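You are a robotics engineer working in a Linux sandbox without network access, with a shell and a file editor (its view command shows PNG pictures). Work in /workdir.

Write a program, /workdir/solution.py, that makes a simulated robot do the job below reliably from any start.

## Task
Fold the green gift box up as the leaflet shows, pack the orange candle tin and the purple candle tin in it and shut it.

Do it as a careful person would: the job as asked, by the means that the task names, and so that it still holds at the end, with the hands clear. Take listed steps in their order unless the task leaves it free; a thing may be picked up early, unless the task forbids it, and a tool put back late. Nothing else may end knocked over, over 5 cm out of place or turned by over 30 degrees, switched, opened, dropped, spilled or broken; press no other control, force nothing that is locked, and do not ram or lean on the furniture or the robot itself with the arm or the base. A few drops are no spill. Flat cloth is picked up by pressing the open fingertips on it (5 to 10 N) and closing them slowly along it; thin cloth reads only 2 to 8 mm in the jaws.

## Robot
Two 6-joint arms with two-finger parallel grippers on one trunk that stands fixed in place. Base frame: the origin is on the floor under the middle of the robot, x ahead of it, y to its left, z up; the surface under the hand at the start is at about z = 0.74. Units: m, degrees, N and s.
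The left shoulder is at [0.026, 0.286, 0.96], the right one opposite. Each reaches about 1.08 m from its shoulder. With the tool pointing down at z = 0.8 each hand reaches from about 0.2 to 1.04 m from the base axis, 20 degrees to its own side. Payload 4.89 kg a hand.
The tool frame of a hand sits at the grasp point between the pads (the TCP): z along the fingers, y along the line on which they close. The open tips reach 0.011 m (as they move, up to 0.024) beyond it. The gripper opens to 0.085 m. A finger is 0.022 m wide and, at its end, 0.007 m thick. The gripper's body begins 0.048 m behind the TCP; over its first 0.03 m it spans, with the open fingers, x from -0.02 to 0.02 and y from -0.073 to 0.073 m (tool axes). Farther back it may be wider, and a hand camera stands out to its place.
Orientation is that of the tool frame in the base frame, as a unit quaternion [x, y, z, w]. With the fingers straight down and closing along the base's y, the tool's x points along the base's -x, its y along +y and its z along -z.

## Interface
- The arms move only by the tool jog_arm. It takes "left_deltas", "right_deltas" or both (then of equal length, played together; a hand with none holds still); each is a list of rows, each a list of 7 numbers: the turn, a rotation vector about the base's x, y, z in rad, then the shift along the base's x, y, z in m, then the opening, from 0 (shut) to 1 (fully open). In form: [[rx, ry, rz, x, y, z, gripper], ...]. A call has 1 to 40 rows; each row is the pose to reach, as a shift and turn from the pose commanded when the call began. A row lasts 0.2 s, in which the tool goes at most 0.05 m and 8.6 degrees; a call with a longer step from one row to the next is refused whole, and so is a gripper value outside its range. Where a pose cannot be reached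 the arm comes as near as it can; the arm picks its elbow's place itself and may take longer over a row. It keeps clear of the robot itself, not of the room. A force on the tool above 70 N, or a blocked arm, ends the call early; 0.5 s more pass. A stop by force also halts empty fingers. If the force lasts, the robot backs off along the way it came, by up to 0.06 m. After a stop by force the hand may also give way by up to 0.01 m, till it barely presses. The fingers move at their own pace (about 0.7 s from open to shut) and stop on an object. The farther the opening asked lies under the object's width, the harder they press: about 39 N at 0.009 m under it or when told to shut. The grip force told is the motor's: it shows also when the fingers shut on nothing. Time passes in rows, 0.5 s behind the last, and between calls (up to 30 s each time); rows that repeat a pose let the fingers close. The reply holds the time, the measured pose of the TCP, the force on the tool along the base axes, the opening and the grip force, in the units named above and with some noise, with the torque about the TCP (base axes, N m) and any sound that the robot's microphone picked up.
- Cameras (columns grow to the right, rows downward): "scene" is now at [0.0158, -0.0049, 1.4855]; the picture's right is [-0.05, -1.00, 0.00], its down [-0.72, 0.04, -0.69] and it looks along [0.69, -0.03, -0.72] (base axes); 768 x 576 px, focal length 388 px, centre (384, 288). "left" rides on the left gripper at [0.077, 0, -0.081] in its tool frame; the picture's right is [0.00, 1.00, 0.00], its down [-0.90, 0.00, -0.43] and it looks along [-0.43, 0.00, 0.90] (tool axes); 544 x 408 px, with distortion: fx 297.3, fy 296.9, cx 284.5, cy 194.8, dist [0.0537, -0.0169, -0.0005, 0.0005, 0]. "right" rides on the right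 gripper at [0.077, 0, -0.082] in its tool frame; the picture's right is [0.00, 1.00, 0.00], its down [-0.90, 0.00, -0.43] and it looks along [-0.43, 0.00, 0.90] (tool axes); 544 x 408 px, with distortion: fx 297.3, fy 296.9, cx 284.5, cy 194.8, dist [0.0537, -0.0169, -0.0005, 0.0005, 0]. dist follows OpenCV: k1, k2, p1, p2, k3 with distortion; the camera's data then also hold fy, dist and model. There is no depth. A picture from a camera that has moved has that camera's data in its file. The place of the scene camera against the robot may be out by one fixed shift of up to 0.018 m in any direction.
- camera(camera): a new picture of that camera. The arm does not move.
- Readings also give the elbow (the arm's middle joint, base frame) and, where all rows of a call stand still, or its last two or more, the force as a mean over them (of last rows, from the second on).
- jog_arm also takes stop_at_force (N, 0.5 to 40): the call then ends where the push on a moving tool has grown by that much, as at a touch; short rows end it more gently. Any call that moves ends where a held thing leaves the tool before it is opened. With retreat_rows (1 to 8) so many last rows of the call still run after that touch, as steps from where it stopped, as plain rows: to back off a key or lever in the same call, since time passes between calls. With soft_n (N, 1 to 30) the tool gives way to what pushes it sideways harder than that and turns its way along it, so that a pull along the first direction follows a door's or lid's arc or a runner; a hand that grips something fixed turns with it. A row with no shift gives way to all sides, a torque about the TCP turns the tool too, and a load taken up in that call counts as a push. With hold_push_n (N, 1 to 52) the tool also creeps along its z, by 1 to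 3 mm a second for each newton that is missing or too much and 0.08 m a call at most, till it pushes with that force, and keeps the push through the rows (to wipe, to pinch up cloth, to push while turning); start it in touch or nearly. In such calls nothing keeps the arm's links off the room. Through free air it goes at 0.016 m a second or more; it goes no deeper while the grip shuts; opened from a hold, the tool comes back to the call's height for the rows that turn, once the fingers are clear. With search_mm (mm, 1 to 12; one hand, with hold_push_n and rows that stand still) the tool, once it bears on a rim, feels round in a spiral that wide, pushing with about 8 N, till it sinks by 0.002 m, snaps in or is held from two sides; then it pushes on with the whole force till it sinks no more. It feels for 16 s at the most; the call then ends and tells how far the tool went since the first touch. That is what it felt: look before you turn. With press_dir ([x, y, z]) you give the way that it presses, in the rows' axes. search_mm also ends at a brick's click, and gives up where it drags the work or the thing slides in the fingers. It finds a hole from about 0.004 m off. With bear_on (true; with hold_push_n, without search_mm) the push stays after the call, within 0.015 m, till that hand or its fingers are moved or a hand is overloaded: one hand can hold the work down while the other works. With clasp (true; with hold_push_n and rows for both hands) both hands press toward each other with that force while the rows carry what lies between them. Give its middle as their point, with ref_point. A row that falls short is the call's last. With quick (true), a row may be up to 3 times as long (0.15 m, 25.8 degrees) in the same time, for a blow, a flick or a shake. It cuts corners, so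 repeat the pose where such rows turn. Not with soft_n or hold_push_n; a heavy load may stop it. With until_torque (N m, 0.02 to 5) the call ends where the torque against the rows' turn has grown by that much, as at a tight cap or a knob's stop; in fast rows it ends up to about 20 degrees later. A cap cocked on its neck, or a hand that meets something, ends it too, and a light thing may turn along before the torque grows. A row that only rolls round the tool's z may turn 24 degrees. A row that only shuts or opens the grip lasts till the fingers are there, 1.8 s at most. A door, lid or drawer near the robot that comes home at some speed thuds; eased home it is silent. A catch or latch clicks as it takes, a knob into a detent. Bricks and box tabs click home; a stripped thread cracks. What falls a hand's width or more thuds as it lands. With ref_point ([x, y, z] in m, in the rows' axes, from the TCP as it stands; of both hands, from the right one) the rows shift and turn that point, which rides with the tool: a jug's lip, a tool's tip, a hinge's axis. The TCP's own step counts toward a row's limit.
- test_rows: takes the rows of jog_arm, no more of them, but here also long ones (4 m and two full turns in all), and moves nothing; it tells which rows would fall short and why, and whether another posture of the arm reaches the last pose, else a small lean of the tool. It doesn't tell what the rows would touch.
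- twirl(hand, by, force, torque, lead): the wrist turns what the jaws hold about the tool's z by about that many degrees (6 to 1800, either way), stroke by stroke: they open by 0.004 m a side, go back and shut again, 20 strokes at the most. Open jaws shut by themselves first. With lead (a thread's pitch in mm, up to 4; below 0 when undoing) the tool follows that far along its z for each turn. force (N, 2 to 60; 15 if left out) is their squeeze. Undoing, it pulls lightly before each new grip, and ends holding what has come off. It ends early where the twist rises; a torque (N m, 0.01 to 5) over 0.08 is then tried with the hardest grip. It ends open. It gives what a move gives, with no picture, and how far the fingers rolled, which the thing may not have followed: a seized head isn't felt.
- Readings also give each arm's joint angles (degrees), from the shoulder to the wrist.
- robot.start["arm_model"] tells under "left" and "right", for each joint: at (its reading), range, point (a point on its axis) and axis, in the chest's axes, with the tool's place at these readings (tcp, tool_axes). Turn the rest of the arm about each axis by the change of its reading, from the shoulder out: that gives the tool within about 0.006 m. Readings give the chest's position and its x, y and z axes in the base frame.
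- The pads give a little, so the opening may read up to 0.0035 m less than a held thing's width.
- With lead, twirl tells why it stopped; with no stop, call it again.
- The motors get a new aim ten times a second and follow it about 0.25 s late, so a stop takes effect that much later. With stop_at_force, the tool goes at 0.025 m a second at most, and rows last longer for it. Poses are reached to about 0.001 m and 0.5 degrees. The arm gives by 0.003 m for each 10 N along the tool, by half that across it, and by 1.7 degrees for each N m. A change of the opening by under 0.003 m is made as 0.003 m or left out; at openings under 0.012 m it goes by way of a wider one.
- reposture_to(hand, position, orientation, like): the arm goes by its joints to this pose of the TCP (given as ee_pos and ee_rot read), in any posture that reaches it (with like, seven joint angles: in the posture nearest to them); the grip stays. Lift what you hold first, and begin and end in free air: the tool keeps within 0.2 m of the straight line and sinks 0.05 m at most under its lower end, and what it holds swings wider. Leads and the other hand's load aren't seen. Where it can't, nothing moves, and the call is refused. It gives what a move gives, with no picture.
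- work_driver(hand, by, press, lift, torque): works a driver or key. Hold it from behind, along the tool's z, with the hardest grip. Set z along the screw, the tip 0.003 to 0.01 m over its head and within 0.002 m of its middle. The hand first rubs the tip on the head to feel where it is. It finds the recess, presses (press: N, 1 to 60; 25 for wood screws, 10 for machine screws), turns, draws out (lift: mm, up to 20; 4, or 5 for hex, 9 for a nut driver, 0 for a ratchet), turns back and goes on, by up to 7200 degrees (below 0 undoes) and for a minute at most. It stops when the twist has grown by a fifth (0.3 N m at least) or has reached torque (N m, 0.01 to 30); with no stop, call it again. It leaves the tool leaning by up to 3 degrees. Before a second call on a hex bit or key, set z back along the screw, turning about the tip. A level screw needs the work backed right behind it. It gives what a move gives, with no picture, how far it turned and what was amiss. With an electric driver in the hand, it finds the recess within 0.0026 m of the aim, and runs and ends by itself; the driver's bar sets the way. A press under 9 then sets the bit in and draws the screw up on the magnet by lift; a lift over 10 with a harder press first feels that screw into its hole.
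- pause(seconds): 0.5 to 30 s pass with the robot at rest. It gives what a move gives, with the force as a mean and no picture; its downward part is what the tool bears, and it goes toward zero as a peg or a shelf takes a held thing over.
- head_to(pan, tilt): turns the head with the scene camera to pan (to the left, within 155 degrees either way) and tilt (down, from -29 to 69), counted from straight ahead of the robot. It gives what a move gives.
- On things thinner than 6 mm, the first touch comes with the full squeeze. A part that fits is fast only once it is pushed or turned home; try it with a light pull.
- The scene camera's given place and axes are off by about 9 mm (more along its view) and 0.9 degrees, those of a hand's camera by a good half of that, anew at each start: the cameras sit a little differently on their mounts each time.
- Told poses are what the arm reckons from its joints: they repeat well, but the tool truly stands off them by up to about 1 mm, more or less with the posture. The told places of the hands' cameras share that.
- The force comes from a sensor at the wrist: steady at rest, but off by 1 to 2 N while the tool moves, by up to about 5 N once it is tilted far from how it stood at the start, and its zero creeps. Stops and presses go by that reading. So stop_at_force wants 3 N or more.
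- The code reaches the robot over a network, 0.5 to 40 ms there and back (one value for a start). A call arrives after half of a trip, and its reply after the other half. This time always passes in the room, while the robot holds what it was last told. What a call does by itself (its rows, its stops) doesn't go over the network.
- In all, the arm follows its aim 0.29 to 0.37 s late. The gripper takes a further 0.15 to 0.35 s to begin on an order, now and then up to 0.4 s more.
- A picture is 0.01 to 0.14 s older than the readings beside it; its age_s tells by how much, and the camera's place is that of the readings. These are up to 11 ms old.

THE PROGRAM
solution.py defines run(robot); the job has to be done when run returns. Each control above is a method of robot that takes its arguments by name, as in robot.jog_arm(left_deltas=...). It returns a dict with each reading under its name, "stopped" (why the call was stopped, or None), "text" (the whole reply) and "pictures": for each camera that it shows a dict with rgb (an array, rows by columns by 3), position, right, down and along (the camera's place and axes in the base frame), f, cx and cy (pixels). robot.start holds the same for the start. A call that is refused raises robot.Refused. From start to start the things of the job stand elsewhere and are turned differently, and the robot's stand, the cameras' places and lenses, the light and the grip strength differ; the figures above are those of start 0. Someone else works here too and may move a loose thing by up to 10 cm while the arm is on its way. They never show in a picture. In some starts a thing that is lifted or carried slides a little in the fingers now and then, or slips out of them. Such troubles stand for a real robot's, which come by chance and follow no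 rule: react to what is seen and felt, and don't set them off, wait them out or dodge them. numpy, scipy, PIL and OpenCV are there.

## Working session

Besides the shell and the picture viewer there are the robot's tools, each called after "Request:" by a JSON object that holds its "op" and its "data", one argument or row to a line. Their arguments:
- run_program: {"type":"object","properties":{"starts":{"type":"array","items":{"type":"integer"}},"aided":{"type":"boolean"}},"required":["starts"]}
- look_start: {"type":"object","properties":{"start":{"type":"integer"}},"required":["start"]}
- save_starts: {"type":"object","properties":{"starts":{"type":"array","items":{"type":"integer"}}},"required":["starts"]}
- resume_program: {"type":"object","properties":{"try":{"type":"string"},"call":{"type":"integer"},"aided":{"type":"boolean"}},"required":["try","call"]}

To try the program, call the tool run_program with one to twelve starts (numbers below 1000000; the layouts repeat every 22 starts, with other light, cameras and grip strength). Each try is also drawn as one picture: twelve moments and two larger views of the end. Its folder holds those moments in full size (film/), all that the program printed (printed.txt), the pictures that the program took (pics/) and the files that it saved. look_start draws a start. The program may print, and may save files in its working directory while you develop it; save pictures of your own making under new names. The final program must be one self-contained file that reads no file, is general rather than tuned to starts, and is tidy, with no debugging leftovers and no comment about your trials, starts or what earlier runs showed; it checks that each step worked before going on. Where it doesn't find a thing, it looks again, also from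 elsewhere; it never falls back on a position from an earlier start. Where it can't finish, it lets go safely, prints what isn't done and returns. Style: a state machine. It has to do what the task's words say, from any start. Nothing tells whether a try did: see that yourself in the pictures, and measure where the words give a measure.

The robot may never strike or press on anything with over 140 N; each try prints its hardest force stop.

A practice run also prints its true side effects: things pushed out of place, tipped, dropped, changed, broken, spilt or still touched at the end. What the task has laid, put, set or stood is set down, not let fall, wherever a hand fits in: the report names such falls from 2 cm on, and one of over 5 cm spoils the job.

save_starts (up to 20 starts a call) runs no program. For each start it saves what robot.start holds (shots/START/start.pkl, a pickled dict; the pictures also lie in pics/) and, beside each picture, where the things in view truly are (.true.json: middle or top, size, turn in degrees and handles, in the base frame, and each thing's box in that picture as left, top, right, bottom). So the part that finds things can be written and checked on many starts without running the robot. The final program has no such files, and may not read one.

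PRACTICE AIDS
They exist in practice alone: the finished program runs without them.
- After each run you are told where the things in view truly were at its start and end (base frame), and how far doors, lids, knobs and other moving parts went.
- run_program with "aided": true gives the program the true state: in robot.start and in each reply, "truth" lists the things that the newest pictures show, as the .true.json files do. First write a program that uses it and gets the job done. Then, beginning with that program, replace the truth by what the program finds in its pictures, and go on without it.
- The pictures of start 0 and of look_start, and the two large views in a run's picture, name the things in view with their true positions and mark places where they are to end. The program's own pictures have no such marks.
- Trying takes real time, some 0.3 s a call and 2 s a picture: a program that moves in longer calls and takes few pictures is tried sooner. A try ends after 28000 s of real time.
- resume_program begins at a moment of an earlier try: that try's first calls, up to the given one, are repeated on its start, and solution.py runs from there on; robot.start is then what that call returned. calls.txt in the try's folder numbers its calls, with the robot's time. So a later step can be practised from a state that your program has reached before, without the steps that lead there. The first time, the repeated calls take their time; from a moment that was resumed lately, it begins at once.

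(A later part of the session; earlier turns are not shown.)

```bash
cd /workdir; cat src/b_robot.py src/d_plan.py
```

```text
# ------------------------------------------------------------------ the robot

HANDS = ('left', 'right')
OTHER = {'left': 'right', 'right': 'left'}


class Trouble(Exception):
    """A step did not come out as it should."""


def tool_path(start, waypoints, step=40, turn_step=8):
    """Rows (pose, opening) from a start row through waypoints, in steps no longer than given."""
    rows, (T0, w0) = [], start
    for T1, w1 in waypoints:
        n = max(np.linalg.norm(T1[:3, 3] - T0[:3, 3]) / step, np.degrees(np.linalg.norm(rotvec(T0, T1))) / turn_step)
        n = max(1, int(np.ceil(n - 1e-6)))
        rows += [(blend(T0, T1, k / n), w0 + (w1 - w0) * k / n) for k in range(1, n + 1)]
        T0, w0 = T1, w1
    return rows


class Arms:
    """Moves the hands through absolute poses and keeps the latest readings."""

    def __init__(self, robot):
        self.robot, self.reply = robot, robot.start
        self.aim = {h: (self.pose(h), min(OPEN, self.width(h))) for h in HANDS}
        self.loads = {}

    def pose(self, hand):
        T = shift(1000 * np.array(self.reply[hand + '_ee_pos']))
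        T[:3, :3] = Rotation.from_quat(self.reply[hand + '_ee_rot']).as_matrix()
        return T

    def width(self, hand):
        return 1000 * self.reply[hand + '_grip_width']

    def force(self, hand):
        return np.array(self.reply.get(hand + '_mean force') or self.reply[hand + '_wrist_force'], float)

    def sync(self, hand):
        self.aim[hand] = (self.pose(hand), self.aim[hand][1])

    def play(self, rows, **options):
        """Plays rows for one or both hands; returns True if a touch that was asked for ended them."""
        total = max(len(r) for r in rows.values())
        rows = {h: r + r[-1:] * (total - len(r)) for h, r in rows.items()}
        done = alarms = 0
        while done < total:
            n = min(40, total - done)
            for h, r in rows.items():
                turned = [np.linalg.norm(rotvec(self.aim[h][0], T)) > 2.8 for T, _ in r[done:done + n]]
                n = turned.index(True) if any(turned) else n
            self.jog({h: r[done:done + n] for h, r in rows.items()}, options)
            stopped = self.reply['stopped']
            if stopped and 'left the tool' in stopped and alarms < 5:
                alarms += 1
                self.check_loads()
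                done += int(re.search(r'row (\d+)', stopped).group(1)) - 1
                for h, r in rows.items():
                    self.aim[h] = (self.pose(h), r[done][1])
                    self.jog({h: tool_path(self.aim[h], [r[done]], 20, 6)}, {})
                    self.aim[h] = r[done]
                continue
            done += n
            astray = False
            for h, r in rows.items():
                self.aim[h] = r[done - 1]
                short = (np.linalg.norm(self.pose(h)[:3, 3] - r[done - 1][0][:3, 3]) > 15
                         or np.linalg.norm(rotvec(self.pose(h), r[done - 1][0])) > 0.12)
                if short or stopped or 'hold_push_n' in options:
                    self.sync(h)
                astray |= short
            if stopped and 'stop_at_force' in options and 'blocked' not in stopped:
                return True
            if stopped or (astray and not options):
                raise Trouble(stopped or 'a hand did not get where it was sent')
        return False

    def jog(self, rows, options):
        deltas = {h + '_deltas': [[*rotvec(self.aim[h][0], T).tolist(),
                                   *((T[:3, 3] - self.aim[h][0][:3, 3]) / 1000).tolist(),
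                                   float(np.clip(w / OPEN, 0, 1))] for T, w in r] for h, r in rows.items()}
        self.reply = self.robot.jog_arm(**deltas, **options)

    def check_loads(self):
        for hand, least in self.loads.items():
            if self.width(hand) < least:
                for h in HANDS:
                    self.sync(h)
                raise Trouble(f'the {hand} hand lost what it held')

    def move(self, hand, waypoints, step=40, turn_step=8, **options):
        return self.play({hand: tool_path(self.aim[hand], waypoints, step, turn_step)}, **options)

    def grip(self, hand, width):
        return self.play({hand: [(self.aim[hand][0], width)]})

    def pause(self, seconds):
        self.reply = self.robot.pause(seconds=seconds)

    def picture(self, camera):
        reply = self.robot.camera(camera=camera)
        self.reply = {**self.reply, **reply}
        return reply['pictures'][camera]


# ------------------------------------------------------------------ keeping clear

def tip_pose(p, z, x, width=0.0):
    """Tool pose whose fingertips, at that opening, are centred on p."""
    z = unit(z)
    return frame(np.array(p, float) - z * reach(width), z, x)


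def flipped(T):
    """The same grasp with the hand's camera on the other side."""
    return T @ turn(Z, 180)


def backed(T, by):
    return T @ shift((0, 0, -by))


def raised(T, by):
    return shift((0, 0, by)) @ T


def swing(hand, A, B, t):
    """A pose between two others that lets the last wrist joint go the way it can."""
    z = unit((1 - t) * A[:3, 2] + t * B[:3, 2] - Z * t * (1 - t) * max(0, -A[:3, 2] @ B[:3, 2]) * 4)
    T = frame((1 - t) * A[:3, 3] + t * B[:3, 3], z, X if abs(z[0]) < 0.9 else Y)
    roll = (1 - t) * arm_posture(hand, A)[0][5] + t * arm_posture(hand, B)[0][5] - arm_posture(hand, T)[0][5]
    return T @ turn(Z, roll if hand == 'right' else -roll)


class Room:
    """What the hands have to keep clear of, and ways through it."""

    def __init__(self, arms):
        self.arms = arms
        self.table = 740.0
        self.edge = None
        self.box = None
        self.things = np.zeros((0, 4))

    def balls(self, hand):
        return body_balls(hand, *self.arms.aim[hand])

    def clearance(self, hand, T, width, box=None, skip=(), other=None, tips=True):
        """Least margin of a pose to the arm's limits, the table, the box, the other arm and things."""
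        q, _, spare = arm_posture(hand, T)
        balls = body_balls(hand, T, width)
        if not tips:
            balls = balls[balls[:, 3] > 6.6]
        over = balls[:, 2] - self.table
        if self.edge is not None:
            outside = np.maximum(0, -apply(inv(self.edge), balls[:, :3])[:, 0])
            over = np.where(outside > 0, np.hypot(outside, np.maximum(over, 0)), over)
        margins = [posture_margin(q, spare), (over - balls[:, 3]).min()]
        near = balls[balls[:, 2] - balls[:, 3] < self.table + 330]
        if box is not None and len(near):
            margins.append(box.clearance(near, skip))
        if other is not None:
            margins.append(gap(balls, other) - 8)
        if len(self.things) and len(near):
            margins.append(gap(near, self.things))
        return min(margins)

    def score(self, hand, poses, width=3, skip=(), other=None):
        """Least margin along (tool pose, box) pairs of a move in which the fingertips may touch."""
        joints = np.array([arm_posture(hand, T)[0] for T, _ in poses])
        if np.abs(np.diff(joints, axis=0)).max(initial=0) > 150:
            return -100.0
        return min(self.clearance(hand, T, width, box, skip, other, tips=False) for T, box in poses)

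    def free_rows(self, hand, stops, width):
        rows, (A, _) = [], self.arms.aim[hand]
        for B in stops:
            n = int(np.ceil(max(np.linalg.norm(B[:3, 3] - A[:3, 3]) / 45,
                                np.degrees(np.arccos(np.clip(A[:3, 2] @ B[:3, 2], -1, 1))) / 8,
                                abs(arm_posture(hand, A)[0][5] - arm_posture(hand, B)[0][5]) / 8, 1)))
            rows += tool_path((A, width), [(swing(hand, A, B, k / n), width) for k in range(1, n + 1)], 48, 8.4)
            A = B
        return rows

    def route(self, hand, goal, width):
        """Rows that take a hand through free air to a pose: the first way that is clear, else the best."""
        start, other = self.arms.aim[hand][0], self.balls(OTHER[hand])
        side = 1 if hand == 'left' else -1
        ends = [self.clearance(hand, T, width, self.box, other=other) for T in (start, goal)]
        ways = [[goal]]
        for top in (self.table + 140, self.table + 220, self.table + 300):
            a, b = (raised(T, max(0, top - T[2, 3])) for T in (start, goal))
            ways += [[b, goal], [a, goal], [a, b, goal]]
            for out in (280, 420):
                via = swing(hand, a, b, 0.5)
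                via = frame((560, side * out, via[2, 3]), -Z, via[:3, 0])
                ways += [[via, goal], [a, via, b, goal]]
        best = None
        for way in ways:
            rows = self.free_rows(hand, way, width)
            worst = 1e9
            for T, _ in rows[:-1]:
                allowed = min(12, *(e - 1 + 0.15 * np.linalg.norm(T[:3, 3] - E[:3, 3]) for e, E in zip(ends, (start, goal))))
                worst = min(worst, self.clearance(hand, T, width, self.box, other=other) - allowed)
                if best and worst < best[0]:
                    break
            if best is None or worst > best[0]:
                best = (worst, rows)
            if worst >= 0:
                break
        if best[0] < -8:
            raise Trouble(f'no clear way for the {hand} hand')
        return best[1]

    def travel(self, hand, goal, width):
        self.arms.play({hand: self.route(hand, goal, width)})
        if np.linalg.norm(self.arms.pose(hand)[:3, 3] - goal[:3, 3]) > 1.5:
            self.arms.sync(hand)
            self.arms.move(hand, [(goal, width)])

    def rest_pose(self, hand):
        return frame((520, 380 if hand == 'left' else -380, self.table + 280), -Z, -X)


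def best_of(options, score, least=0.0, what='a step'):
    """The option with the highest score, which has to reach a least value."""
    scores = [score(o) for o in options]
    if max(scores) < least:
        raise Trouble(f'no room for {what} ({max(scores):.0f})')
    return options[int(np.argmax(scores))]
```

```bash
cd /workdir; cat src/c_see.py
```

```text
# ------------------------------------------------------------------ pictures

TABLE = 740.0
TIN_RADIUS, TIN_HEIGHT = 27.5, 22.0
TIN_HUES = {'orange': 24.0, 'purple': 282.0}


def sample(image, pixels):
    pixels = np.asarray(pixels, np.float32)
    return cv2.remap(image, pixels[..., 0], pixels[..., 1], cv2.INTER_LINEAR, borderMode=cv2.BORDER_REPLICATE)


def square(n):
    return np.ones((n, n), np.uint8)


def small_motion(d):
    """Pose from a shift and a rotation vector in degrees."""
    T = shift(d[:3])
    T[:3, :3] = Rotation.from_rotvec(d[3:], degrees=True).as_matrix()
    return T


class View:
    """A picture, the place of its camera, and the parts of the robot that may hide things in it."""

    def __init__(self, camera, picture, blockers, mounts):
        self.camera, self.blockers, self.mounts = camera, blockers, mounts
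        self.told = shift(1000 * np.array(picture['position']))
        self.told[:3, :3] = np.column_stack([picture[k] for k in ('right', 'down', 'along')])
        self.focal = vec(picture['f'], picture.get('fy', picture['f']))
        self.centre = vec(picture['cx'], picture['cy'])
        self.lens = np.array(picture.get('dist', np.zeros(5)), float)
        rgb = cv2.GaussianBlur(np.asarray(picture['rgb'], np.float32), (0, 0), 0.6)
        pale = rgb[(rgb.min(2) > 90) & (rgb.min(2) > 0.72 * rgb.max(2)) & (rgb.max(2) < 250)]
        white = np.median(pale, axis=0) if len(pale) > 2000 else np.ones(3, np.float32)
        self.rgb = rgb * (white.mean() / white)
        self.size = vec(rgb.shape[1], rgb.shape[0])

    @property
    def pose(self):
        return self.told @ small_motion(self.mounts[self.camera])

    @cached_property
    def green(self):
        """Above 0 on the card and below 0 off it; 0 lies midway through a blurred edge."""
        r, g, b = cv2.split(self.rgb)
        excess = g - (r + b) / 2
        sure = (np.minimum(g - r, g - b) > 0.15 * (g + 15)).astype(np.uint8)
        level = cv2.dilate(excess * sure, square(5))
        soft = np.where(level > 0, np.clip(2 * excess / (level + 1e-3) - 1, -1, 1), -1).astype(np.float32)
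        return np.maximum(soft, cv2.erode(sure, square(3)) * np.float32(2) - 1)

    def pixels(self, local):
        x, y = np.moveaxis(np.clip(local[..., :2] / np.maximum(local[..., 2:], 5), -3, 3), -1, 0)
        k1, k2, p1, p2, k3 = self.lens
        r = np.minimum(x * x + y * y, 1.6)
        gain = 1 + r * (k1 + r * (k2 + r * k3))
        return self.centre + self.focal * np.stack([x * gain + 2 * p1 * x * y + p2 * (r + 2 * x * x),
                                                    y * gain + p1 * (r + 2 * y * y) + 2 * p2 * x * y], -1)

    def project(self, points):
        return self.pixels(apply(inv(self.pose), points))

    def on_plane(self, pixels, z):
        """Where the rays through pixels meet the level z."""
        K = np.array([[self.focal[0], 0, self.centre[0]], [0, self.focal[1], self.centre[1]], [0, 0, 1]])
        flat = cv2.undistortPoints(np.array(pixels, float).reshape(-1, 1, 2), K, self.lens)[:, 0]
        T = self.pose
        rays = np.column_stack([flat, np.ones(len(flat))]) @ T[:3, :3].T
        return T[:3, 3] + rays * ((z - T[2, 3]) / np.minimum(rays[:, 2], -0.05))[:, None]

    def shows(self, points):
        """Which points lie in the picture and are not behind the robot."""
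        T = self.pose
        local = apply(inv(T), points)
        px = self.pixels(local)
        seen = (local[:, 2] > 60) & (px > 4).all(1) & (px < self.size - 5).all(1)
        rays, centres = points[seen] - T[:3, 3], self.blockers[:, :3] - T[:3, 3]
        length = np.linalg.norm(rays, axis=1)[:, None]
        along = np.minimum(rays / length @ centres.T, length)
        off = (centres ** 2).sum(1) - 2 * along * (rays / length @ centres.T) + along ** 2
        seen[seen] = ~((along > 0) & (off < (self.blockers[:, 3] * 1.15 + 3) ** 2)).any(1)
        return seen

    def top_view(self, image, xs, ys, z=TABLE):
        """The picture as a map of the level z, with rows along xs and columns along ys."""
        grid = np.stack(np.broadcast_arrays(xs[:, None], ys, z), -1)
        return sample(image, self.project(grid))


def find_edge(view):
    """Frame on the table's near edge, with x pointing into the table."""
    xs, ys = np.arange(380, 820.0), np.arange(-400, 330.0, 10)
    top = view.top_view(view.rgb[..., 0], xs, ys)
    profiles = {}
    for slope in np.arange(-0.12, 0.12, 0.004):
        rows = np.arange(len(xs))[:, None] + slope * ys
        profiles[slope] = np.percentile(sample(top, np.stack(np.broadcast_arrays(np.arange(len(ys)), rows), -1)), 60, axis=1)
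    slope = max(profiles, key=lambda s: (np.maximum(profiles[s][4:] - profiles[s][:-4], 0) ** 2).sum())
    level = profiles[slope]
    x = xs[np.argmax(level > 0.74 * np.percentile(level, 90))]
    if not 400 < x < 760:
        return None
    return shift((x, 0, TABLE)) @ turn(Z, -np.degrees(np.arctan(slope)))


def find_tin(view, colour, near=None, within=160.0):
    """Middle of the tin of that colour if the picture shows it whole, and the share of it that shows."""
    hue, saturation, value = cv2.split(cv2.cvtColor(view.rgb / np.float32(255), cv2.COLOR_RGB2HSV))
    least, spread = (0.62, 11) if colour == 'orange' else (0.33, 25)
    mask = (np.abs(wrap(hue - TIN_HUES[colour])) < spread) & (saturation > least) & (value > 0.1)
    mask = cv2.morphologyEx(mask.astype(np.uint8), cv2.MORPH_CLOSE, square(3))
    rim = np.array([(TIN_RADIUS * cos(a), TIN_RADIUS * sin(a), z * TIN_HEIGHT) for a in range(0, 360, 15) for z in (-0.5, 0.5)])
    best = (None, 0.0)
    for contour in cv2.findContours(cv2.morphologyEx(mask, cv2.MORPH_OPEN, square(3)), cv2.RETR_EXTERNAL, cv2.CHAIN_APPROX_NONE)[0]:
        seen = cv2.moments(cv2.convexHull(contour))
        if seen['m00'] < 30:
            continue
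        middle = vec(seen['m10'], seen['m01']) / seen['m00']
        p = view.on_plane([middle], TABLE + TIN_HEIGHT / 2)[0]
        whole = cv2.moments(cv2.convexHull(view.project(p + rim).astype(np.float32)))
        p = view.on_plane([middle + view.project(p) - vec(whole['m10'], whole['m01']) / whole['m00']], p[2])[0]
        share = (seen['m00'] + cv2.arcLength(contour, True) / 2) / whole['m00']
        plausible = np.linalg.norm(p[:2] - near) < within if near is not None else 450 < p[0] < 1150 and -560 < p[1] < 700
        if plausible and best[1] < share < 1.35:
            best = (p[:2], share)
    return best


# ------------------------------------------------------------------ fitting the box to pictures

HINGES = [name for name, p in PANELS.items() if p.parent]


def hangs_on(name, hinge):
    return name == hinge or PANELS[name].parent is not None and hangs_on(PANELS[name].parent, hinge)


@lru_cache(None)
def outline_points(name):
    """Points along a panel's outline and their outward normals, without the tabs and the thumb notch."""
    corners, points, normals = PANELS[name].corners, [], []
    for a, b in zip(corners, np.roll(corners, -1, 0)):
        n = int(np.linalg.norm(b - a) / 6)
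        for p in (a + (b - a) * (k + 0.5) / n for k in range(n)):
            if not (abs(p[0]) > 225 and 13 < abs(p[1]) < 43 or abs(p[0]) < 14 and p[1] < -120):
                points.append(p)
                normals.append(cross(unit(b - a), Z))
    return np.array(points), np.array(normals)


def first_hit(box, eye, points):
    """How far along the way from the eye to each point the ray first meets card (1 = at the point)."""
    nearest = np.full(len(points), np.inf)
    for name, T in box.frames.items():
        e, q = apply(inv(T), eye), apply(inv(T), points)
        a = PANELS[name].outline
        inward = (np.roll(a, -1, 0) - a)[:, ::-1] * (-1, 1)
        for face in (-HALF, HALF):
            t = (face - e[2]) / (q[:, 2] - e[2] + 1e-9)
            xy = e[:2] + t[:, None] * (q[:, :2] - e[:2])
            hit = (t > 0) & (xy @ inward.T >= (a * inward).sum(1)).all(1)
            nearest[hit] = np.minimum(nearest[hit], t[hit])
    return nearest


def contour(box, view):
    """Points where the picture should pass from a green face to something else: panel, place, outward normal."""
    eye, parts = view.pose[:3, 3], []
    for i, (name, T) in enumerate(box.frames.items()):
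        points, normals = outline_points(name)
        face = T[:3, 2] * np.sign((eye - T[:3, 3]) @ T[:3, 2])
        parts.append(np.column_stack([np.full(len(points), i), apply(T, points) + HALF * face,
                                      normals @ T[:3, :3].T, np.tile(face, (len(points), 1))]))
    data = np.vstack(parts)
    data = data[view.shows(data[:, 1:4])]
    panel, points, normals, faces = data[:, 0].astype(int), data[:, 1:4], data[:, 4:7], data[:, 7:]
    distance = np.linalg.norm(eye - points, axis=1)[:, None]
    back, pixel = (eye - points) / distance, distance / view.focal[0]
    across = np.cross(np.cross(faces, normals), back)
    across *= np.sign((across * normals).sum(1))[:, None] / (np.linalg.norm(across, axis=1)[:, None] + 1e-9)
    visible = (first_hit(box, eye, points - 1.5 * pixel * across) > 1 - 14 / distance[:, 0]) & ((faces * back).sum(1) > 0.15)
    alone = np.isinf(first_hit(box, eye, points + 2 * pixel * across)) & np.isinf(first_hit(box, eye, points + 5 * pixel * across))
    cut = ((CARD * (normals * back).sum(1) > 1.3 * pixel[:, 0])
           & (first_hit(box, eye, points + 3.5 * normals) > 1 + 3 / distance[:, 0]))
    keep = visible & (alone | cut)
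    return panel[keep], points[keep], (across * pixel)[keep]


def edge_offsets(view, points, across, span):
    """Pixels and image normals of contour points, and how far out the nearest end of the green lies."""
    px = view.project(points)
    normals = view.project(points + across) - px
    normals /= np.linalg.norm(normals, axis=1)[:, None]
    ts = np.arange(-span, span + 0.1, 0.5)
    profile = sample(view.green, px[:, None] + ts[:, None] * normals[:, None])
    a, b = profile[:, :-1], profile[:, 1:]
    crossings = np.where((a > 0) & (b <= 0), ts[:-1] + 0.5 * a / np.maximum(a - b, 1e-6), np.inf)
    return px, normals, crossings[np.arange(len(px)), np.abs(crossings).argmin(1)]


def fit_box(box, views, spread, pose_spread, mount_spread=None, spans=(16, 10, 6, 4, 3, 3)):
    """Refines a box, and perhaps the cameras' mounts, by its contours; the spreads weigh the first guess.

    Returns the box, the share of its contour that was found, and the uncertainty of each crease.
    """
    cameras = list(mount_spread or ())
    prior = np.concatenate([pose_spread, [spread[h] for h in HINGES]] + [mount_spread[c] for c in cameras])
    mounts, guess = views[0].mounts, box
    x = np.concatenate([np.zeros(6 + len(HINGES))] + [mounts[c] for c in cameras])
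    carries = np.array([[hangs_on(name, h) for h in HINGES] for name in PANELS])
    found, normal = 0.0, np.diag(prior ** -2.0)
    for span in spans:
        rows, misses = [np.zeros((0, len(x)))], [np.zeros(0)]
        for view in views:
            panel, points, across = contour(box, view)
            if len(points) < 3:
                continue
            px, normals, offsets = edge_offsets(view, points, across, span)
            pull = np.column_stack([((view.project(points + 0.1 * e) - px) * normals).sum(1) / 0.1 for e in np.eye(3)])
            J = np.zeros((len(points), len(x)))
            J[:, :3], J[:, 3:6] = pull, np.radians(np.cross(points - box.pose[:3, 3], pull))
            for k, h in enumerate(HINGES):
                T, p = box.frames[h], PANELS[h]
                J[:, 6 + k] = carries[panel, k] * np.radians(np.cross(points - apply(T, p.hinge), pull) @ T[:3, :3] @ p.axis)
            if view.camera in cameras:
                k, T = 6 + len(HINGES) + 6 * cameras.index(view.camera), view.pose
                J[:, k:k + 6] = -np.hstack([pull @ T[:3, :3], np.radians(np.cross(points - T[:3, 3], pull)) @ T[:3, :3]])
            rows.append(J)
            misses.append(offsets)
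        J, miss = np.vstack(rows), np.concatenate(misses)
        found = np.sum(np.abs(miss) < 1.5) / max(len(miss), 30)
        J, miss = J[np.isfinite(miss)], miss[np.isfinite(miss)]
        step = np.zeros(len(x))
        for scale in (span / 2, span / 3, span / 4):
            weights = 1 / (1 + ((miss - J @ step) / scale) ** 2) ** 2 / (scale + 0.75) ** 2
            normal = J.T @ (J * weights[:, None]) + np.diag(prior ** -2.0)
            step = np.linalg.solve(normal, J.T @ (weights * miss) - x / prior ** 2)
        x += step
        pose = small_motion(x[:6])
        pose[:3, :3], pose[:3, 3] = pose[:3, :3] @ guess.pose[:3, :3], pose[:3, 3] + guess.pose[:3, 3]
        box = Box(pose, {h: guess.angles[h] + x[6 + k] for k, h in enumerate(HINGES)})
        for k, c in enumerate(cameras):
            mounts[c] = x[6 + len(HINGES) + 6 * k:][:6].copy()
    return box, found, dict(zip(HINGES, np.sqrt(np.diag(np.linalg.inv(normal)))[6:]))


@lru_cache(None)
def face_points(name):
    """A grid of points on a panel, away from its outline."""
    p = PANELS[name]
    grid = np.array([(u, v) for u in np.arange(p.low[0] + 8, p.high[0], 12) for v in np.arange(p.low[1] + 8, p.high[1], 12)])
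    inside = [cv2.pointPolygonTest(p.outline.astype(np.float32), tuple(q), True) > 3 for q in grid]
    return np.column_stack([grid[inside], np.zeros(sum(inside))])


def card_points(box):
    return np.vstack([apply(T, face_points(name)) for name, T in box.frames.items()])


def find_blank(view):
    """First guess at the pose of the flat blank: the largest green patch on the table, at its best turn."""
    xs, ys, cell = np.arange(400, 1250.0, 4), np.arange(-700, 700.0, 4), 4
    green = (view.top_view(view.green, xs, ys) > 0).astype(np.uint8)
    count, labels, stats, middles = cv2.connectedComponentsWithStats(cv2.morphologyEx(green, cv2.MORPH_CLOSE, square(3)))
    points = card_points(Box(np.eye(4)))
    k = 1 + np.argmax(stats[1:, cv2.CC_STAT_AREA]) if count > 1 else 0
    if k == 0 or stats[k, cv2.CC_STAT_AREA] * cell ** 2 < 50000:
        return None
    middle, patch = vec(xs[0], ys[0], 0) + cell * vec(*middles[k][::-1], 0), (labels == k).astype(np.float32)
    poses = [shift(middle + (dx, dy, TABLE + HALF)) @ turn(Z, yaw) @ shift(-points.mean(0))
             for yaw in range(0, 360, 4) for dx in (-12, 0, 12) for dy in (-12, 0, 12)]
    return Box(max(poses, key=lambda T: sample(patch, (apply(T, points)[None, :, 1::-1] - (ys[0], xs[0])) / cell).sum()))
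```

```bash
cd /workdir; cat src/e_job.py
```

```text
# ------------------------------------------------------------------ grips on the card

HAND_OF = {1: 'right', -1: 'left'}


def wall_grip(u, lean=0.0, depth=40.0):
    """Pinch on the front wall at u, with the hand leaning toward +u by `lean`."""
    return tip_pose((u, -54 - depth, 0), -vec(sin(lean), -cos(lean), 0), X)


def back_grip(s, u, v, lean):
    """Pinch from the lid's end of the blank, with the hand leaning toward side s."""
    return tip_pose((s * u, v, 0), -vec(s * sin(lean), cos(lean), 0), X)


def ear_grip(wall, s, lean, along=27.0, up=32.0):
    return back_grip(s, 85 + along, 54 + up, lean) if wall == 'back' else wall_grip(s * (85 + along), s * lean, up)


def jaws(a, b, side):
    """(pose, opening) that puts the ends of the two pads at a and b; the camera is toward `side`."""
    width = np.linalg.norm(a - b)
    z = cross(side, a - b)
    return tip_pose((a + b) / 2, z * -np.sign(z[2]), side, width), width


def both_ways(G):
    return [G, flipped(G)]


def rest_angle(folded):
    """Where a crease that was held for a while springs back to."""
    return 0.64 * folded - 5


def steps(a, b, by=7.0):
    return np.linspace(a, b, int(np.ceil(abs(b - a) / by)) + 1)[1:]


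def held(box, name, G):
    """(tool pose, box) with the grip G on a panel."""
    return box.frames[name] @ G, box


def carried(box, pose, n=6):
    return [box.changed(blend(box.pose, pose, k / n)) for k in range(n + 1)]


class Job:
    def __init__(self, robot):
        self.arms = Arms(robot)
        self.room = Room(self.arms)
        self.grips = {}

    @property
    def box(self):
        return self.room.box

    def place(self, inside, y, yaw):
        """Pose of the box with its middle so far inside the table's edge."""
        edge = self.room.edge
        return shift((*apply(edge, (inside, y, 0))[:2], self.room.table + HALF)) @ turn(Z, azimuth(edge[:3, 0]) + yaw)

    def retire(self, hand):
        self.room.travel(hand, self.room.rest_pose(hand), OPEN)

    def pinch(self, hand, name, G, opening=45, back=55, box=None):
        T = held(box or self.box, name, G)[0]
        self.room.travel(hand, backed(T, back), opening)
        self.arms.move(hand, [(T, opening)], step=15)
        self.arms.grip(hand, 0)
        self.grips[hand] = (name, G)
        self.note('pinch', hand)
        if not 1.5 < self.arms.width(hand) < 5:
            raise Trouble(f'the {hand} hand missed the card')

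    def unpinch(self, hand, opening=35, back=55):
        self.arms.grip(hand, opening)
        self.arms.move(hand, [(backed(self.arms.aim[hand][0], back), opening)], step=20)
        self.arms.sync(hand)
        del self.grips[hand]

    def let_go(self, hand):
        if hand in self.grips:
            self.unpinch(hand)
        self.retire(hand)

    def guide(self, hand, boxes, lift=0.0, **kw):
        """Takes a pinched panel through its places in a run of box states."""
        name, G = self.grips[hand]
        self.arms.move(hand, [(raised(b.frames[name] @ G, lift), 0) for b in boxes], **kw)
        self.room.box = boxes[-1]

    def crease(self, hand, hinge, most, lift=0.0):
        """Bends a crease past its place, lets the card set, and eases it back to just above its rest."""
        box = self.box
        self.guide(hand, [box.changed(**{hinge: a}) for a in steps(box.angles[hinge], most)], lift)
        self.arms.pause(12)
        self.note('crease', hand)
        self.guide(hand, [box.changed(**{hinge: a}) for a in steps(most, rest_angle(most) + 4)], lift)

    def raise_front(self):
        """One hand holds the base down while the other lifts the front wall by its edge, then pinches it."""
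        arms, room, box = self.arms, self.room, self.box
        B, options = box.pose, []
        for hand in HANDS:
            for u in (-30, 30):
                for G in both_ways(wall_grip(u, 0, 42)):
                    P = B @ tip_pose((u, -131, -HALF), -Z, G[:3, 0])
                    way = [P, raised(P, 60)] + [held(box.changed(front=a), 'front', G)[0] for a in (40, 72)]
                    margin = min(posture_margin(*arm_posture(hand, T)[::2]) for T in way)
                    if margin < 5:
                        continue
                    other = np.vstack([body_balls(hand, T, 0) for T in (P, raised(shift(40 * B[:3, 1]) @ P, 60))])
                    for az in range(0, 181, 45):
                        d = vec(cos(az), sin(az), 0)
                        for H in both_ways(B @ tip_pose((u, 20, HALF + 5), -Z * cos(30) - d * sin(30), d, 42)):
                            score = min(margin, 20, room.clearance(OTHER[hand], H, 42, other=other, tips=False))
                            options.append((score + 3 * (hand == 'right'), hand, P, G, H))
        _, hand, P, G, H = best_of(options, lambda o: o[0], 4, 'lifting the front wall')
        holder = OTHER[hand]
        room.travel(holder, raised(H, 15), 42)
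        arms.play({holder: [(raised(H, 1), 42)] * 8}, hold_push_n=30, bear_on=True, press_dir=[0, 0, -1])
        room.travel(hand, raised(P, 20), 0)
        arms.move(hand, [(raised(P, -0.3), 0)], step=10)
        arms.play({hand: [arms.aim[hand]] * 8}, hold_push_n=9, press_dir=B[:3, 1].tolist(), bear_on=True)

        def edge(a):
            return B[:3, :3] @ vec(0, -66.5 * cos(a), 66.5 * sin(a))
        for a0, a1 in ((0, 7), (7, 15), (15, 27), (27, 42), (42, 60)):
            rows = [(shift(edge(a) - edge(a0)) @ arms.aim[hand][0], 0) for a in np.linspace(a0, a1, 5)[1:]]
            arms.play({hand: rows}, hold_push_n=9, press_dir=(-unit(edge((a0 + a1) / 2))).tolist(), bear_on=True)
        self.note('lifted', hand)
        T = arms.aim[hand][0]
        arms.move(hand, [(shift(B[:3, :3] @ d) @ T, w) for d, w in (((0, -10, 20), 0), ((0, -45, 30), 60))])
        arms.sync(hand)
        self.look()
        self.pinch(hand, 'front', G, 60, 45, self.box.changed(front=40))
        arms.move(holder, [(raised(arms.aim[holder][0], 30), 42)])
        arms.sync(holder)
        room.box = self.box.changed(front=40)
        self.retire(holder)

    def carry(self, hand, pose, front):
        box = self.box.changed(front=front)
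        self.guide(hand, [self.box, box, box.changed(pose)], lift=1, step=18, turn_step=6)
        self.note('carried', hand)

    def fold_front(self):
        (hand, (_, G)), = self.grips.items()
        box = self.box.changed(front=72)

        def score(pose):
            states = carried(box, pose) + [box.changed(pose, front=a) for a in (100, 120, 140)]
            return self.room.score(hand, [(held(b, 'front', G)[0], None) for b in states])
        options = [self.place(90, y, yaw) for yaw in (-90, -105, -75, -120, -60, -135, -45) for y in (0, -50, 50)]
        self.carry(hand, best_of(options, lambda p: min(score(p), 15), 3, 'folding the front wall'), 72)
        self.crease(hand, 'front', 142, lift=1)

    def fold_back(self):
        room, s = self.room, -1
        hand, (holder,) = HAND_OF[s], self.grips
        self.carry(holder, self.place(80, 70 * s, 0), 88)
        self.let_go(holder)
        self.look()
        box, name = self.box, 'backear' + SIDE[s]
        G = best_of(both_ways(ear_grip('back', s, 45, 21, 30)), lambda G: min(
            posture_margin(*arm_posture(hand, held(box.changed(back=a), name, G)[0])[::2]) for a in (25, 60, 100, 140)))
        self.pinch(hand, name, G, 70, 70, box.changed(back=25))
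        box = box.changed(shift(30 * room.edge[:3, 0]) @ box.pose)
        self.guide(hand, [self.box.changed(back=42), box.changed(back=45)], lift=1, step=8)
        self.crease(hand, 'back', 142, lift=1)
        self.unpinch(hand, 40, 60)
        self.retire(hand)
        self.look()

    def hold_front(self, s, pose=None):
        """The hand of side s takes the front wall, and brings the box to a pose."""
        hand, box = HAND_OF[s], self.box
        way = carried(box, box.pose if pose is None else pose)
        G = best_of(both_ways(wall_grip(s * 40, s * 30, 36)),
                    lambda G: self.room.score(hand, [held(b, 'front', G) for b in way], skip=('front',)) + s * G[0, 0] * 5, -10)
        self.pinch(hand, 'front', G)
        if pose is not None:
            self.carry(hand, pose, 86)
        self.guide(hand, [self.box], lift=-1)
        self.look()

    def hold_lid(self, s):
        """The hand of side s takes the lid by its corner."""
        hand, box = HAND_OF[s], self.box
        G = best_of(both_ways(back_grip(s, 52, 192, 45)), lambda G: s * G[0, 0] + self.room.score(
            hand, [held(box.changed(back=a), 'lid', G) for a in (box.angles['back'], 92)], skip=('lid', 'tuck', 'wing' + SIDE[s])))
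        self.pinch(hand, 'lid', G, 60, 70)

    def hold_tuck(self, s):
        hand = HAND_OF[s]
        G = best_of(both_ways(back_grip(s, 42, 256, 40)), lambda G: s * G[0, 0] + self.room.score(
            hand, [held(self.box, 'tuck', G)], skip=('tuck',)))
        self.pinch(hand, 'tuck', G, 60, 60)

    def fold_flap(self, hand, name, grips, most):
        """Creases an ear, a wing or the tuck as far as there is room for."""
        box, other = self.box, self.room.balls(OTHER[hand])

        def score(option):
            G, far = option
            way = [held(box.changed(**{name: e}), name, G) for e in (0, 45, 90, far - 12, far)]
            return min(self.room.score(hand, way, skip=(name,), other=other), 3) + (far - most) / 5
        G, far = best_of([(G, most - less) for grip in grips for G in both_ways(grip) for less in (0, 6, 12, 18, 24)],
                         score, -3, 'folding the ' + name)
        self.pinch(hand, name, G)
        self.crease(hand, name, far)
        self.unpinch(hand)
        self.look()

    def fold_ear(self, wall, s):
        leans = (30, 35, 42) if wall == 'back' else (15, 25)
        self.fold_flap(HAND_OF[s], wall + 'ear' + SIDE[s], [ear_grip(wall, s, lean) for lean in leans], 142)

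    def fold_wing(self, s):
        self.fold_flap(HAND_OF[s], 'wing' + SIDE[s], [back_grip(s, 113, 182, lean) for lean in (50, 55)], 142)

    def fold_tuck(self, s):
        self.fold_flap(HAND_OF[s], 'tuck', [back_grip(s, 15, 252, lean) for lean in (0, 15)], 110)

    def roll_side(self, s):
        """Raises a side wall and rolls its inner half down over the ears, while the other hand holds the lid."""
        arms, hand, holder = self.arms, HAND_OF[s], HAND_OF[-s]
        box = self.box.changed(back=91, lid=0)
        B = box.pose

        def at(p):
            return vec(s * p[0], 0, p[1])

        def nose(r, a, elevation):
            p = vec(88.3, 0) + r * vec(cos(a), sin(a)) + HALF * vec(sin(a), -cos(a)) + 7 * vec(sin(elevation), -cos(elevation))
            return B @ tip_pose(at(p), -at((cos(elevation), sin(elevation))), -Y), 0

        def astride(outer, inner):
            T, width = jaws(at(outer), at(inner), -Y)
            return B @ T, width

        def on_inner(fold, d):
            top = min(90, 0.72 * fold)
            return (vec(88.3, 67) + 6.8 * vec(-sin(top), cos(top)) + d * vec(-sin(fold), cos(fold))
                    + HALF * vec(cos(fold), sin(fold)))

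        self.guide(holder, [box, box.changed(B @ turn(Y, -s * 10, (-s * 88.3, 0, 0)))], step=10, turn_step=4)
        under = nose(118, 8, 40)
        self.room.travel(hand, shift(45 * s * B[:3, 0]) @ under[0], 0)
        arms.move(hand, [under, nose(118, 17, 40)], step=12)
        self.guide(holder, [box], lift=-1.5, step=10, turn_step=4)
        arms.move(hand, [nose(*p) for p in ((115, 30, 36), (105, 50, 30), (80, 70, 30), (60, 85, 30), (50, 90, 30))], step=10)
        outer = vec(90, 45)
        way = [astride(outer, outer + w * vec(-sin(30), cos(30))) for w in (20, 45, 71)]
        way += [astride((90, z), on_inner(fold, 45)) for fold, z in ((67, 45), (90, 45), (112, 42))]
        way += [astride((90, on_inner(fold, 43)[1]), on_inner(fold, 43)) for fold in (135, 150)]
        arms.move(hand, [row for row in way for _ in range(3)], step=8, turn_step=6)
        arms.grip(holder, 35)
        arms.move(hand, [astride((90, 27), (90 - w, 27)) for w in (25, 20, 16, 12, 9) for _ in range(4)])
        arms.grip(hand, 3)
        self.note('rolled', hand)
        arms.grip(hand, 24)
        over = B @ tip_pose(at((84.5, 80)), -Z, -Y)
        arms.move(hand, [(raised(over, 8), 24)], step=20)
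        arms.grip(hand, 0)
        arms.move(hand, [(raised(over, -26), 0)], step=3, stop_at_force=22)
        self.note('pressed', hand)
        arms.move(hand, [(raised(over, 20), 0)])
        self.room.box = box.changed(**{name + SIDE[s]: 90 for name in ('outer', 'top', 'inner', 'frontear', 'backear')})

    def steady(self, s):
        """The hand of side s bears down on the outer edge of its side wall."""
        hand = HAND_OF[s]
        T = self.box.pose @ tip_pose((s * 94, -20, 66.5), -vec(s * sin(20), 0, cos(20)), s * X, 40)
        self.room.travel(hand, raised(T, 25), 40)
        self.arms.move(hand, [(raised(T, 2), 40)], step=10)
        self.arms.play({hand: [self.arms.aim[hand]] * 6}, hold_push_n=20, bear_on=True, press_dir=[0, 0, -1])
        self.note('steady', hand)

    def unsteady(self, s):
        hand = HAND_OF[s]
        self.arms.move(hand, [(raised(self.arms.aim[hand][0], 30), 40)], step=15)
        self.arms.sync(hand)
        self.retire(hand)

    def pack(self, s, tin, first):
        """Sets a tin down in the box; the first one is then slid aside to make room."""
        arms, room, B, hand = self.arms, self.room, self.box.pose, HAND_OF[s]
        spot, angle, lean = ((s * 13, 9), 0, 15) if first else ((s * 16, -8), 27 * s, 4)
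        tilt = turn(Z, angle) @ turn(X, lean) @ frame((0, 0, 0), -Z, -Y)
        down = B @ tip_pose((*spot, HALF + 10), tilt[:3, 2], tilt[:3, 0], 55)
        T = tip_pose((*tin, room.table + 10), down[:3, 2], down[:3, 0], 55)
        room.travel(hand, raised(T, 60), OPEN)
        arms.move(hand, [(T, OPEN)], step=15)
        arms.grip(hand, 50)
        arms.move(hand, [(raised(T, 110), 50)], step=25)
        room.travel(hand, raised(down, 110), 50)
        arms.move(hand, [(raised(down, 10), 50)], step=20)
        arms.move(hand, [(raised(down, -3), 50)], step=3, stop_at_force=4)
        self.note('set', hand)
        arms.grip(hand, 60)
        arms.move(hand, [(raised(down, 85), 60)], step=20)
        if first:
            self.steady(-s)
            push = [B @ tip_pose((s * u, 9, z), tilt[:3, 2], tilt[:3, 0])
                    for u, z in ((-28, 90), (-28, 9), (6, 9), (-3, 12), (-3, 90))]
            arms.move(hand, [(push[0], 0)] * 5)
            arms.move(hand, [(T, 0) for T in push[1:]], step=10)
            self.unsteady(-s)
        self.retire(hand)

    def shut(self, hand):
        """Takes the lid's front edge between the fingers, squeezes the tuck in and lowers it into the box."""
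        arms, box = self.arms, self.box
        B, tuck, upright = box.pose, box.angles['tuck'], 90 - box.angles['back']
        side = X if hand == 'right' else -X

        def points(lid, tuck, back=33):
            F = box.changed(np.eye(4), lid=lid + upright, tuck=tuck).frames
            return apply(F['lid'], (0, 225.5 - back, -HALF)), apply(F['tuck'], (0, 225.5 + 33, -HALF))

        def pushing(lid, tilt, width=84, back=33):
            a = points(lid, tuck, back)[0]
            return B @ jaws(a, a - width * vec(0, cos(tilt), sin(tilt)), side)[0], width

        def squeezing(lid, tuck):
            T, width = jaws(*points(lid, tuck), side)
            return B @ T, width
        start = pushing(box.angles['lid'] - upright - 8, -10, 84, 15)
        self.room.travel(hand, raised(start[0], 60), 84)
        arms.move(hand, [start], step=20)
        self.note('behind', hand)
        arms.move(hand, [pushing(lid, tilt, 84, back) for lid, tilt, back in (
            (0, -10, 15), (12, -12, 15), (24, -15, 15), (35, -20, 16), (46, -24, 20), (46, -24, 33))], step=10)
        self.note('pushed', hand)
        for lid, t in ((46, tuck), (46, 70), (46, 85), (46, 97), (47, 108), (50, 118), (56, 120), (64, 116)):
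            arms.move(hand, [squeezing(lid, t)] * 3, step=8, turn_step=5)
            self.note(f'{lid},{t}', hand)
        arms.move(hand, [pushing(66, 20, 50), pushing(68, 5, 55)], step=4, turn_step=3)
        self.note('open', hand)
        arms.move(hand, [pushing(lid, t, 55) for lid, t in ((78, -10), (86, -18))], step=6, turn_step=4)
        self.note('down', hand)
        arms.move(hand, [pushing(99, -18, 55)], step=3, stop_at_force=8)
        self.note('home', hand)
        arms.pause(15)
        self.note('held', hand)
        arms.move(hand, [(raised(arms.aim[hand][0], 30), 55)], step=3)
        self.note('off', hand)
        self.retire(hand)
```

```bash
cd /workdir; cat dev/dbg.py dev/truthjob.py dev/fake.py; echo ------; cat dev/e14.py; echo -----; cat dev/e21.py; echo -----; cat dev/e26.py; echo ----; cat dev/p1.py; ls dev runs
```

```text
# ---- development helpers
import pickle
np.set_printoptions(precision=1, suppress=True, linewidth=200)
TN={'front wall':'front','back wall':'back','lid':'lid','tuck flap':'tuck'}
for _s,_n in(('R','right'),('L','left')):
    for _a,_b in(('front ear','frontear'),('back ear','backear'),('lid wing','wing'),('outer wall','outer'),('wall top','top'),('inner wall','inner')): TN[_n+' '+_a]=_b+_s
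def true_box(truth,old=None):
    ang=dict(old.angles) if old else {}; P=[];Q=[]; pose=old.pose if old else None; seen=[]
    for t in truth or []:
        n=t['name'][15:]
        if t['name']=='green gift box':
            pose=shift((*(1000*np.array(t['centre'][:2])),740+HALF))@turn(Z,t['yaw']); P+=[(0,0)]*2;Q+=[t['centre'][:2]]*2; tilt=(t['tilt'],t['centre'][2])
        if n in TN and t['name'].startswith('green'):
            ang[TN[n]]=t['now']; seen.append((TN[n],t))
    b=Box(pose,ang); F=Box(np.eye(4),ang).frames
    for n,t in seen:
        if n in('front','back','outerL','outerR'): P.append(PANELS[n].hinge[:2]); Q.append(t['pivot'][:2])
    if len(P)>=5:
        P=np.array(P,float);Q=1000*np.array(Q);p=P-P.mean(0);q=Q-Q.mean(0)
        y=azimuth(((p*q).sum(),(p[:,0]*q[:,1]-p[:,1]*q[:,0]).sum())); y0=azimuth(pose[:3,0]); y=y0+np.clip(wrap(y-y0),-.5,.5)
        R=turn(Z,y); b.pose=shift((*(Q.mean(0)-R[:2,:2]@P.mean(0)),740+HALF))@R
    b.seen=[n for n,_ in seen]
    return b
ONLY=()
def tstr(truth):
    s=' '.join('%s%.0f'%(TN[t['name'][15:]].replace('backear','be').replace('frontear','fe').replace('inner','in').replace('outer','out'),t['now']) for t in sorted(truth or [],key=lambda t:t['name']) if t['name'][15:] in TN and t['name'].startswith('green') and abs(t['now'])>0.9 and (not ONLY or TN[t['name'][15:]] in ONLY))
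    return s+' '+' '.join('@%d,%d,%d y%d t%d'%(*np.round(1000*np.array(t['centre'])),t['yaw'],t['tilt']) for t in truth or [] if t['name']=='green gift box')
def rep(A,tag,hands='',B=None):
    s=tag
    for h in HANDS:
        if h[0] in hands:
            T=A.pose(h); f=A.force(h); p=T[:3,3]+T[:3,2]*reach(A.width(h))
            if B is not None: p=apply(inv(B),p); f=f@B[:3,:3]
            s+=' %s%s F%s w%.0f'%(h[0],np.round(p).astype(int),np.round(f).astype(int),A.width(h))
    print(s,'|',tstr(A.reply.get('truth')),(A.reply.get('stopped') or '')[:22])
def tip(p,z,x,w=0):
    z=unit(z); return frame(np.array(p,float)-z*reach(w),z,x)
def why(room,hand,T,width,box=None,skip=(),other=None,tips=False):
    q,_,spare=arm_posture(hand,T); balls=body_balls(hand,T,width)
    if not tips: balls=balls[balls[:,3]>6.6]
    s='post %.0f q=%s table %.0f'%(posture_margin(q,spare),np.round(q).astype(int),(balls[:,2]-room.table-balls[:,3]).min())
    if box is not None:
        d={n:box.clearance(balls,[m for m in PANELS if m!=n]) for n in PANELS if n not in skip}
        s+=' '+' '.join('%s %.0f'%(n,v) for n,v in d.items() if v<12)
    if other is not None: s+=' other %.0f'%gap(balls,other)
    return s
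class Spy:
    def __init__(s,r): s.r=r; s.start=r.start; s.Refused=r.Refused; s.verbose=False
    def __getattr__(s,n):
        f=getattr(s.r,n)
        def g(**k):
            r=f(**k); h=[l for l in r.get('text','').split('\n') if l.startswith('heard')]
            if h: print('   >>',r['time_s'],*h,tstr(r.get('truth')))
            if r.get('stopped'): print('   !!',r['time_s'],r['stopped'][:110])
            if s.verbose: print('     .',n,*[h[0]+str(np.round(1000*np.array(r[h+'_ee_pos'])).astype(int))+str(np.round(r[h+'_wrist_force']).astype(int)) for h in HANDS if h+'_deltas' in k],tstr(r.get('truth')))
            return r
        return g
class TJob(Job):
    def __init__(s,robot,xe=545):
        super().__init__(Spy(robot)); s.room.box=true_box(robot.start['truth']); s.room.edge=shift((xe,0,740))
        for h in HANDS:
            if s.arms.width(h)<5: s.arms.aim[h]=(s.arms.aim[h][0],0)
    def look(s):
        s.arms.picture('scene'); s.room.box=true_box(s.arms.reply['truth'],s.room.box); rep(s.arms,'look')
    def note(s,tag,*hands): rep(s.arms,tag,''.join(h[0] for h in hands),s.box.pose)
    def holding(s,hand,name):
        s.look(); s.grips[hand]=(name,inv(s.box.frames[name])@s.arms.pose(hand))
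    def tins(s):
        return [1000*np.array(t['centre'][:2]) for t in s.arms.reply['truth'] if t['name']=='candle tin']
"""kinematic stand-in for the robot: catches coding and planning errors offline"""
import sys,pickle,json,time,numpy as np,importlib.util
from scipy.spatial.transform import Rotation
spec=importlib.util.spec_from_file_location('sol','/workdir/solution.py'); S=importlib.util.module_from_spec(spec); spec.loader.exec_module(S)
class Fake:
    Refused=Exception
    def __init__(s,i):
        s.start=pickle.load(open(f'/workdir/shots/{i}/start.pkl','rb')); s.start['truth']=json.load(open(f'/workdir/shots/{i}/pics/000_scene.true.json'))['things']; s.r=dict(s.start); s.r['truth']=[]; s.n=0; s.rows=0
    def jog_arm(s,**k):
        s.n+=1; s.r=dict(s.r)
        for h in('left','right'):
            if h+'_deltas' in k:
                D=np.array(k[h+'_deltas']); s.rows+=len(D); D0=np.vstack([np.zeros(7),D])
                assert len(D)<=40 and np.linalg.norm(np.diff(D0[:,3:6],axis=0),axis=1).max()<=0.05,'step'
                Q=Rotation.from_rotvec(D0[:,:3]); assert np.degrees((Q[1:]*Q[:-1].inv()).magnitude()).max()<=8.6,'turn'
                d=D[-1]; s.r[h+'_ee_pos']=list(s.r[h+'_ee_pos']+d[3:6]); s.r[h+'_ee_rot']=list((Rotation.from_rotvec(d[:3])*Rotation.from_quat(s.r[h+'_ee_rot'])).as_quat()); s.r[h+'_grip_width']=max(0.003,d[6]*0.085)
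        return s.r
    def camera(s,camera): return s.r
    def pause(s,seconds): return s.r
    def head_to(s,**k): return s.r
if __name__=='__main__':
    S.rep=lambda *a,**k:None
    for i in sys.argv[1:]:
        t=time.time(); f=Fake(int(i))
        try: S.run(f); print(i,'ok',f.n,f.rows,round(time.time()-t,1))
        except S.Trouble as e:
            import traceback; print(i,'TROUBLE',e,[x.name for x in traceback.extract_tb(e.__traceback__)][2:])
------
ONLY=('front','back','backearL','frontearL','backearR','frontearR')
def run(robot):
    J=TJob(robot)
    J.raise_front(); J.look(); J.fold_front(); J.fold_back()
    J.take_hold(-1,J.place(120,0,-90))
    J.fold_ear('back',-1); J.fold_ear('front',-1); J.retire('left')
    J.unpinch('right'); J.retire('right'); J.look()
    J.take_hold(1)
    J.fold_ear('back',1); J.fold_ear('front',1); J.retire('right'); J.look()
-----
ONLY=('front','back','lid','topR','innerR','topL','innerL','tuck','wingL','wingR')
def run(robot):
    J=TJob(robot); J.holding('left','front')
    J.let_go('left'); J.look(); J.hold_lid(-1); J.roll_side(1); J.retire('right'); J.look()
    J.hold_lid(1); J.let_go('left'); J.look(); J.roll_side(-1); J.retire('left'); J.let_go('right'); J.look()
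    J.pack('left',(921,158),True); J.look(); print(J.tins())
    J.pack('right',(765,-329),False); J.look(); print(J.tins())
-----
ONLY=('back','lid','tuck','wingL','wingR')
def run(robot):
    J=TJob(robot); J.room.box=Box(J.box.pose,dict(front=89,back=89,**{n+s:90 for n in('outer','top','inner','frontear','backear') for s in'LR'}))
    J.retire('left'); J.arms.move('right',[(backed(J.arms.aim['right'][0],60),35)]); J.retire('right'); J.look()
    J.pack(-1,(921,158),True); J.look(); print([apply(inv(J.box.pose),(*t,0))[:2] for t in J.tins()])
    J.pack(1,(765,-329),False); J.look(); print([apply(inv(J.box.pose),(*t,0))[:2] for t in J.tins()])
    J.hold_tuck(1); J.fold_wing(-1); J.retire('left'); J.let_go('right'); J.look()
    J.hold_tuck(-1); J.fold_wing(1); J.retire('right'); J.let_go('left'); J.look()
    J.steady(-1); J.fold_tuck(1); J.retire('right'); J.look()
    J.shut('right'); J.unsteady(-1); J.look(); J.arms.pause(20); J.look()
----
import sys; sys.path.insert(0,'/workdir')
from solution import *
import json,time
for i in map(int,sys.argv[1:]):
    s=pickle.load(open(f'shots/{i}/start.pkl','rb')); tr=json.load(open(f'shots/{i}/pics/000_scene.true.json'))['things']
    class R: start=s
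    A=Arms(R); bl=np.vstack([body_balls(h,*A.aim[h]) for h in HANDS])
    m={'scene':np.zeros(6)}; t=time.time()
    v=View('scene',s['pictures']['scene'],bl,m)
    b=find_blank(v); tb=true_box(tr)
    if b is None: print(i,'none'); continue
    b,f,u=fit_box(b,[v],dict.fromkeys(HINGES,.1),vec(50,50,.1,.05,.05,20))
    e0=(b.pose[:2,3]-tb.pose[:2,3],wrap(azimuth(b.pose[:3,0])-azimuth(tb.pose[:3,0])))
    b2,f2,u=fit_box(Box(tb.pose),[v],dict.fromkeys(HINGES,.1),vec(.1,.1,.1,.05,.05,.3),{'scene':vec(15,15,15,1,1,1)})
    E=find_edge(v); tins=[1000*np.array(t['centre'][:2]) for t in tr if t['name']=='candle tin']
    out=[]
    for c in TIN_HUES:
        p,sh=find_tin(v,c); out.append('%s %.2f'%(None if p is None else min((p-t for t in tins),key=np.linalg.norm),sh))
    print(i,e0[0],'%.1f f%.2f f%.2f'%(e0[1],f,f2),m['scene'],'edge %.0f %.1f'%(E[0,3],azimuth(E[:3,0])),*out,'%.1fs'%(time.time()-t))
dev:
common.py
dbg.py
e1.py
e10.py
e11.py
e12.py
e13.py
e14.py
e15.py
e16.py
e17.py
e18.py
e19.py
e2.py
e20.py
e21.py
e22.py
e23.py
e24.py
e25.py
e26.py
e27.py
e28.py
e29.py
e3.py
e4.py
e5.py
e6.py
e7.py
e8.py
e9.py
fake.py
g1.py
g2.py
g3.py
g4.py
kin.py
lib0.py
mont.py
p1.py
t1.py
t2.py
t3.py
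t4.py
t5.py
truthjob.py

runs:
003_start0
004_start10
005_start10
006_start10
007_start10
008_start10
009_start10
010_start11
011_start11
012_start11
013_start10
014_start10
015_start10
016_start10
017_start10
018_start10
019_start10
020_start10
021_start10
022_start10
023_start10
024_start10
025_start10
026_start10
027_start10
028_start10
029_start10
030_start10
031_start10
032_start10
033_start10
034_start10
035_start10
036_start10
037_start10
038_start10
039_start10
040_start10
041_start10
042_start10
043_start10
044_start10
045_start10
046_start10
047_start10
048_start10
```

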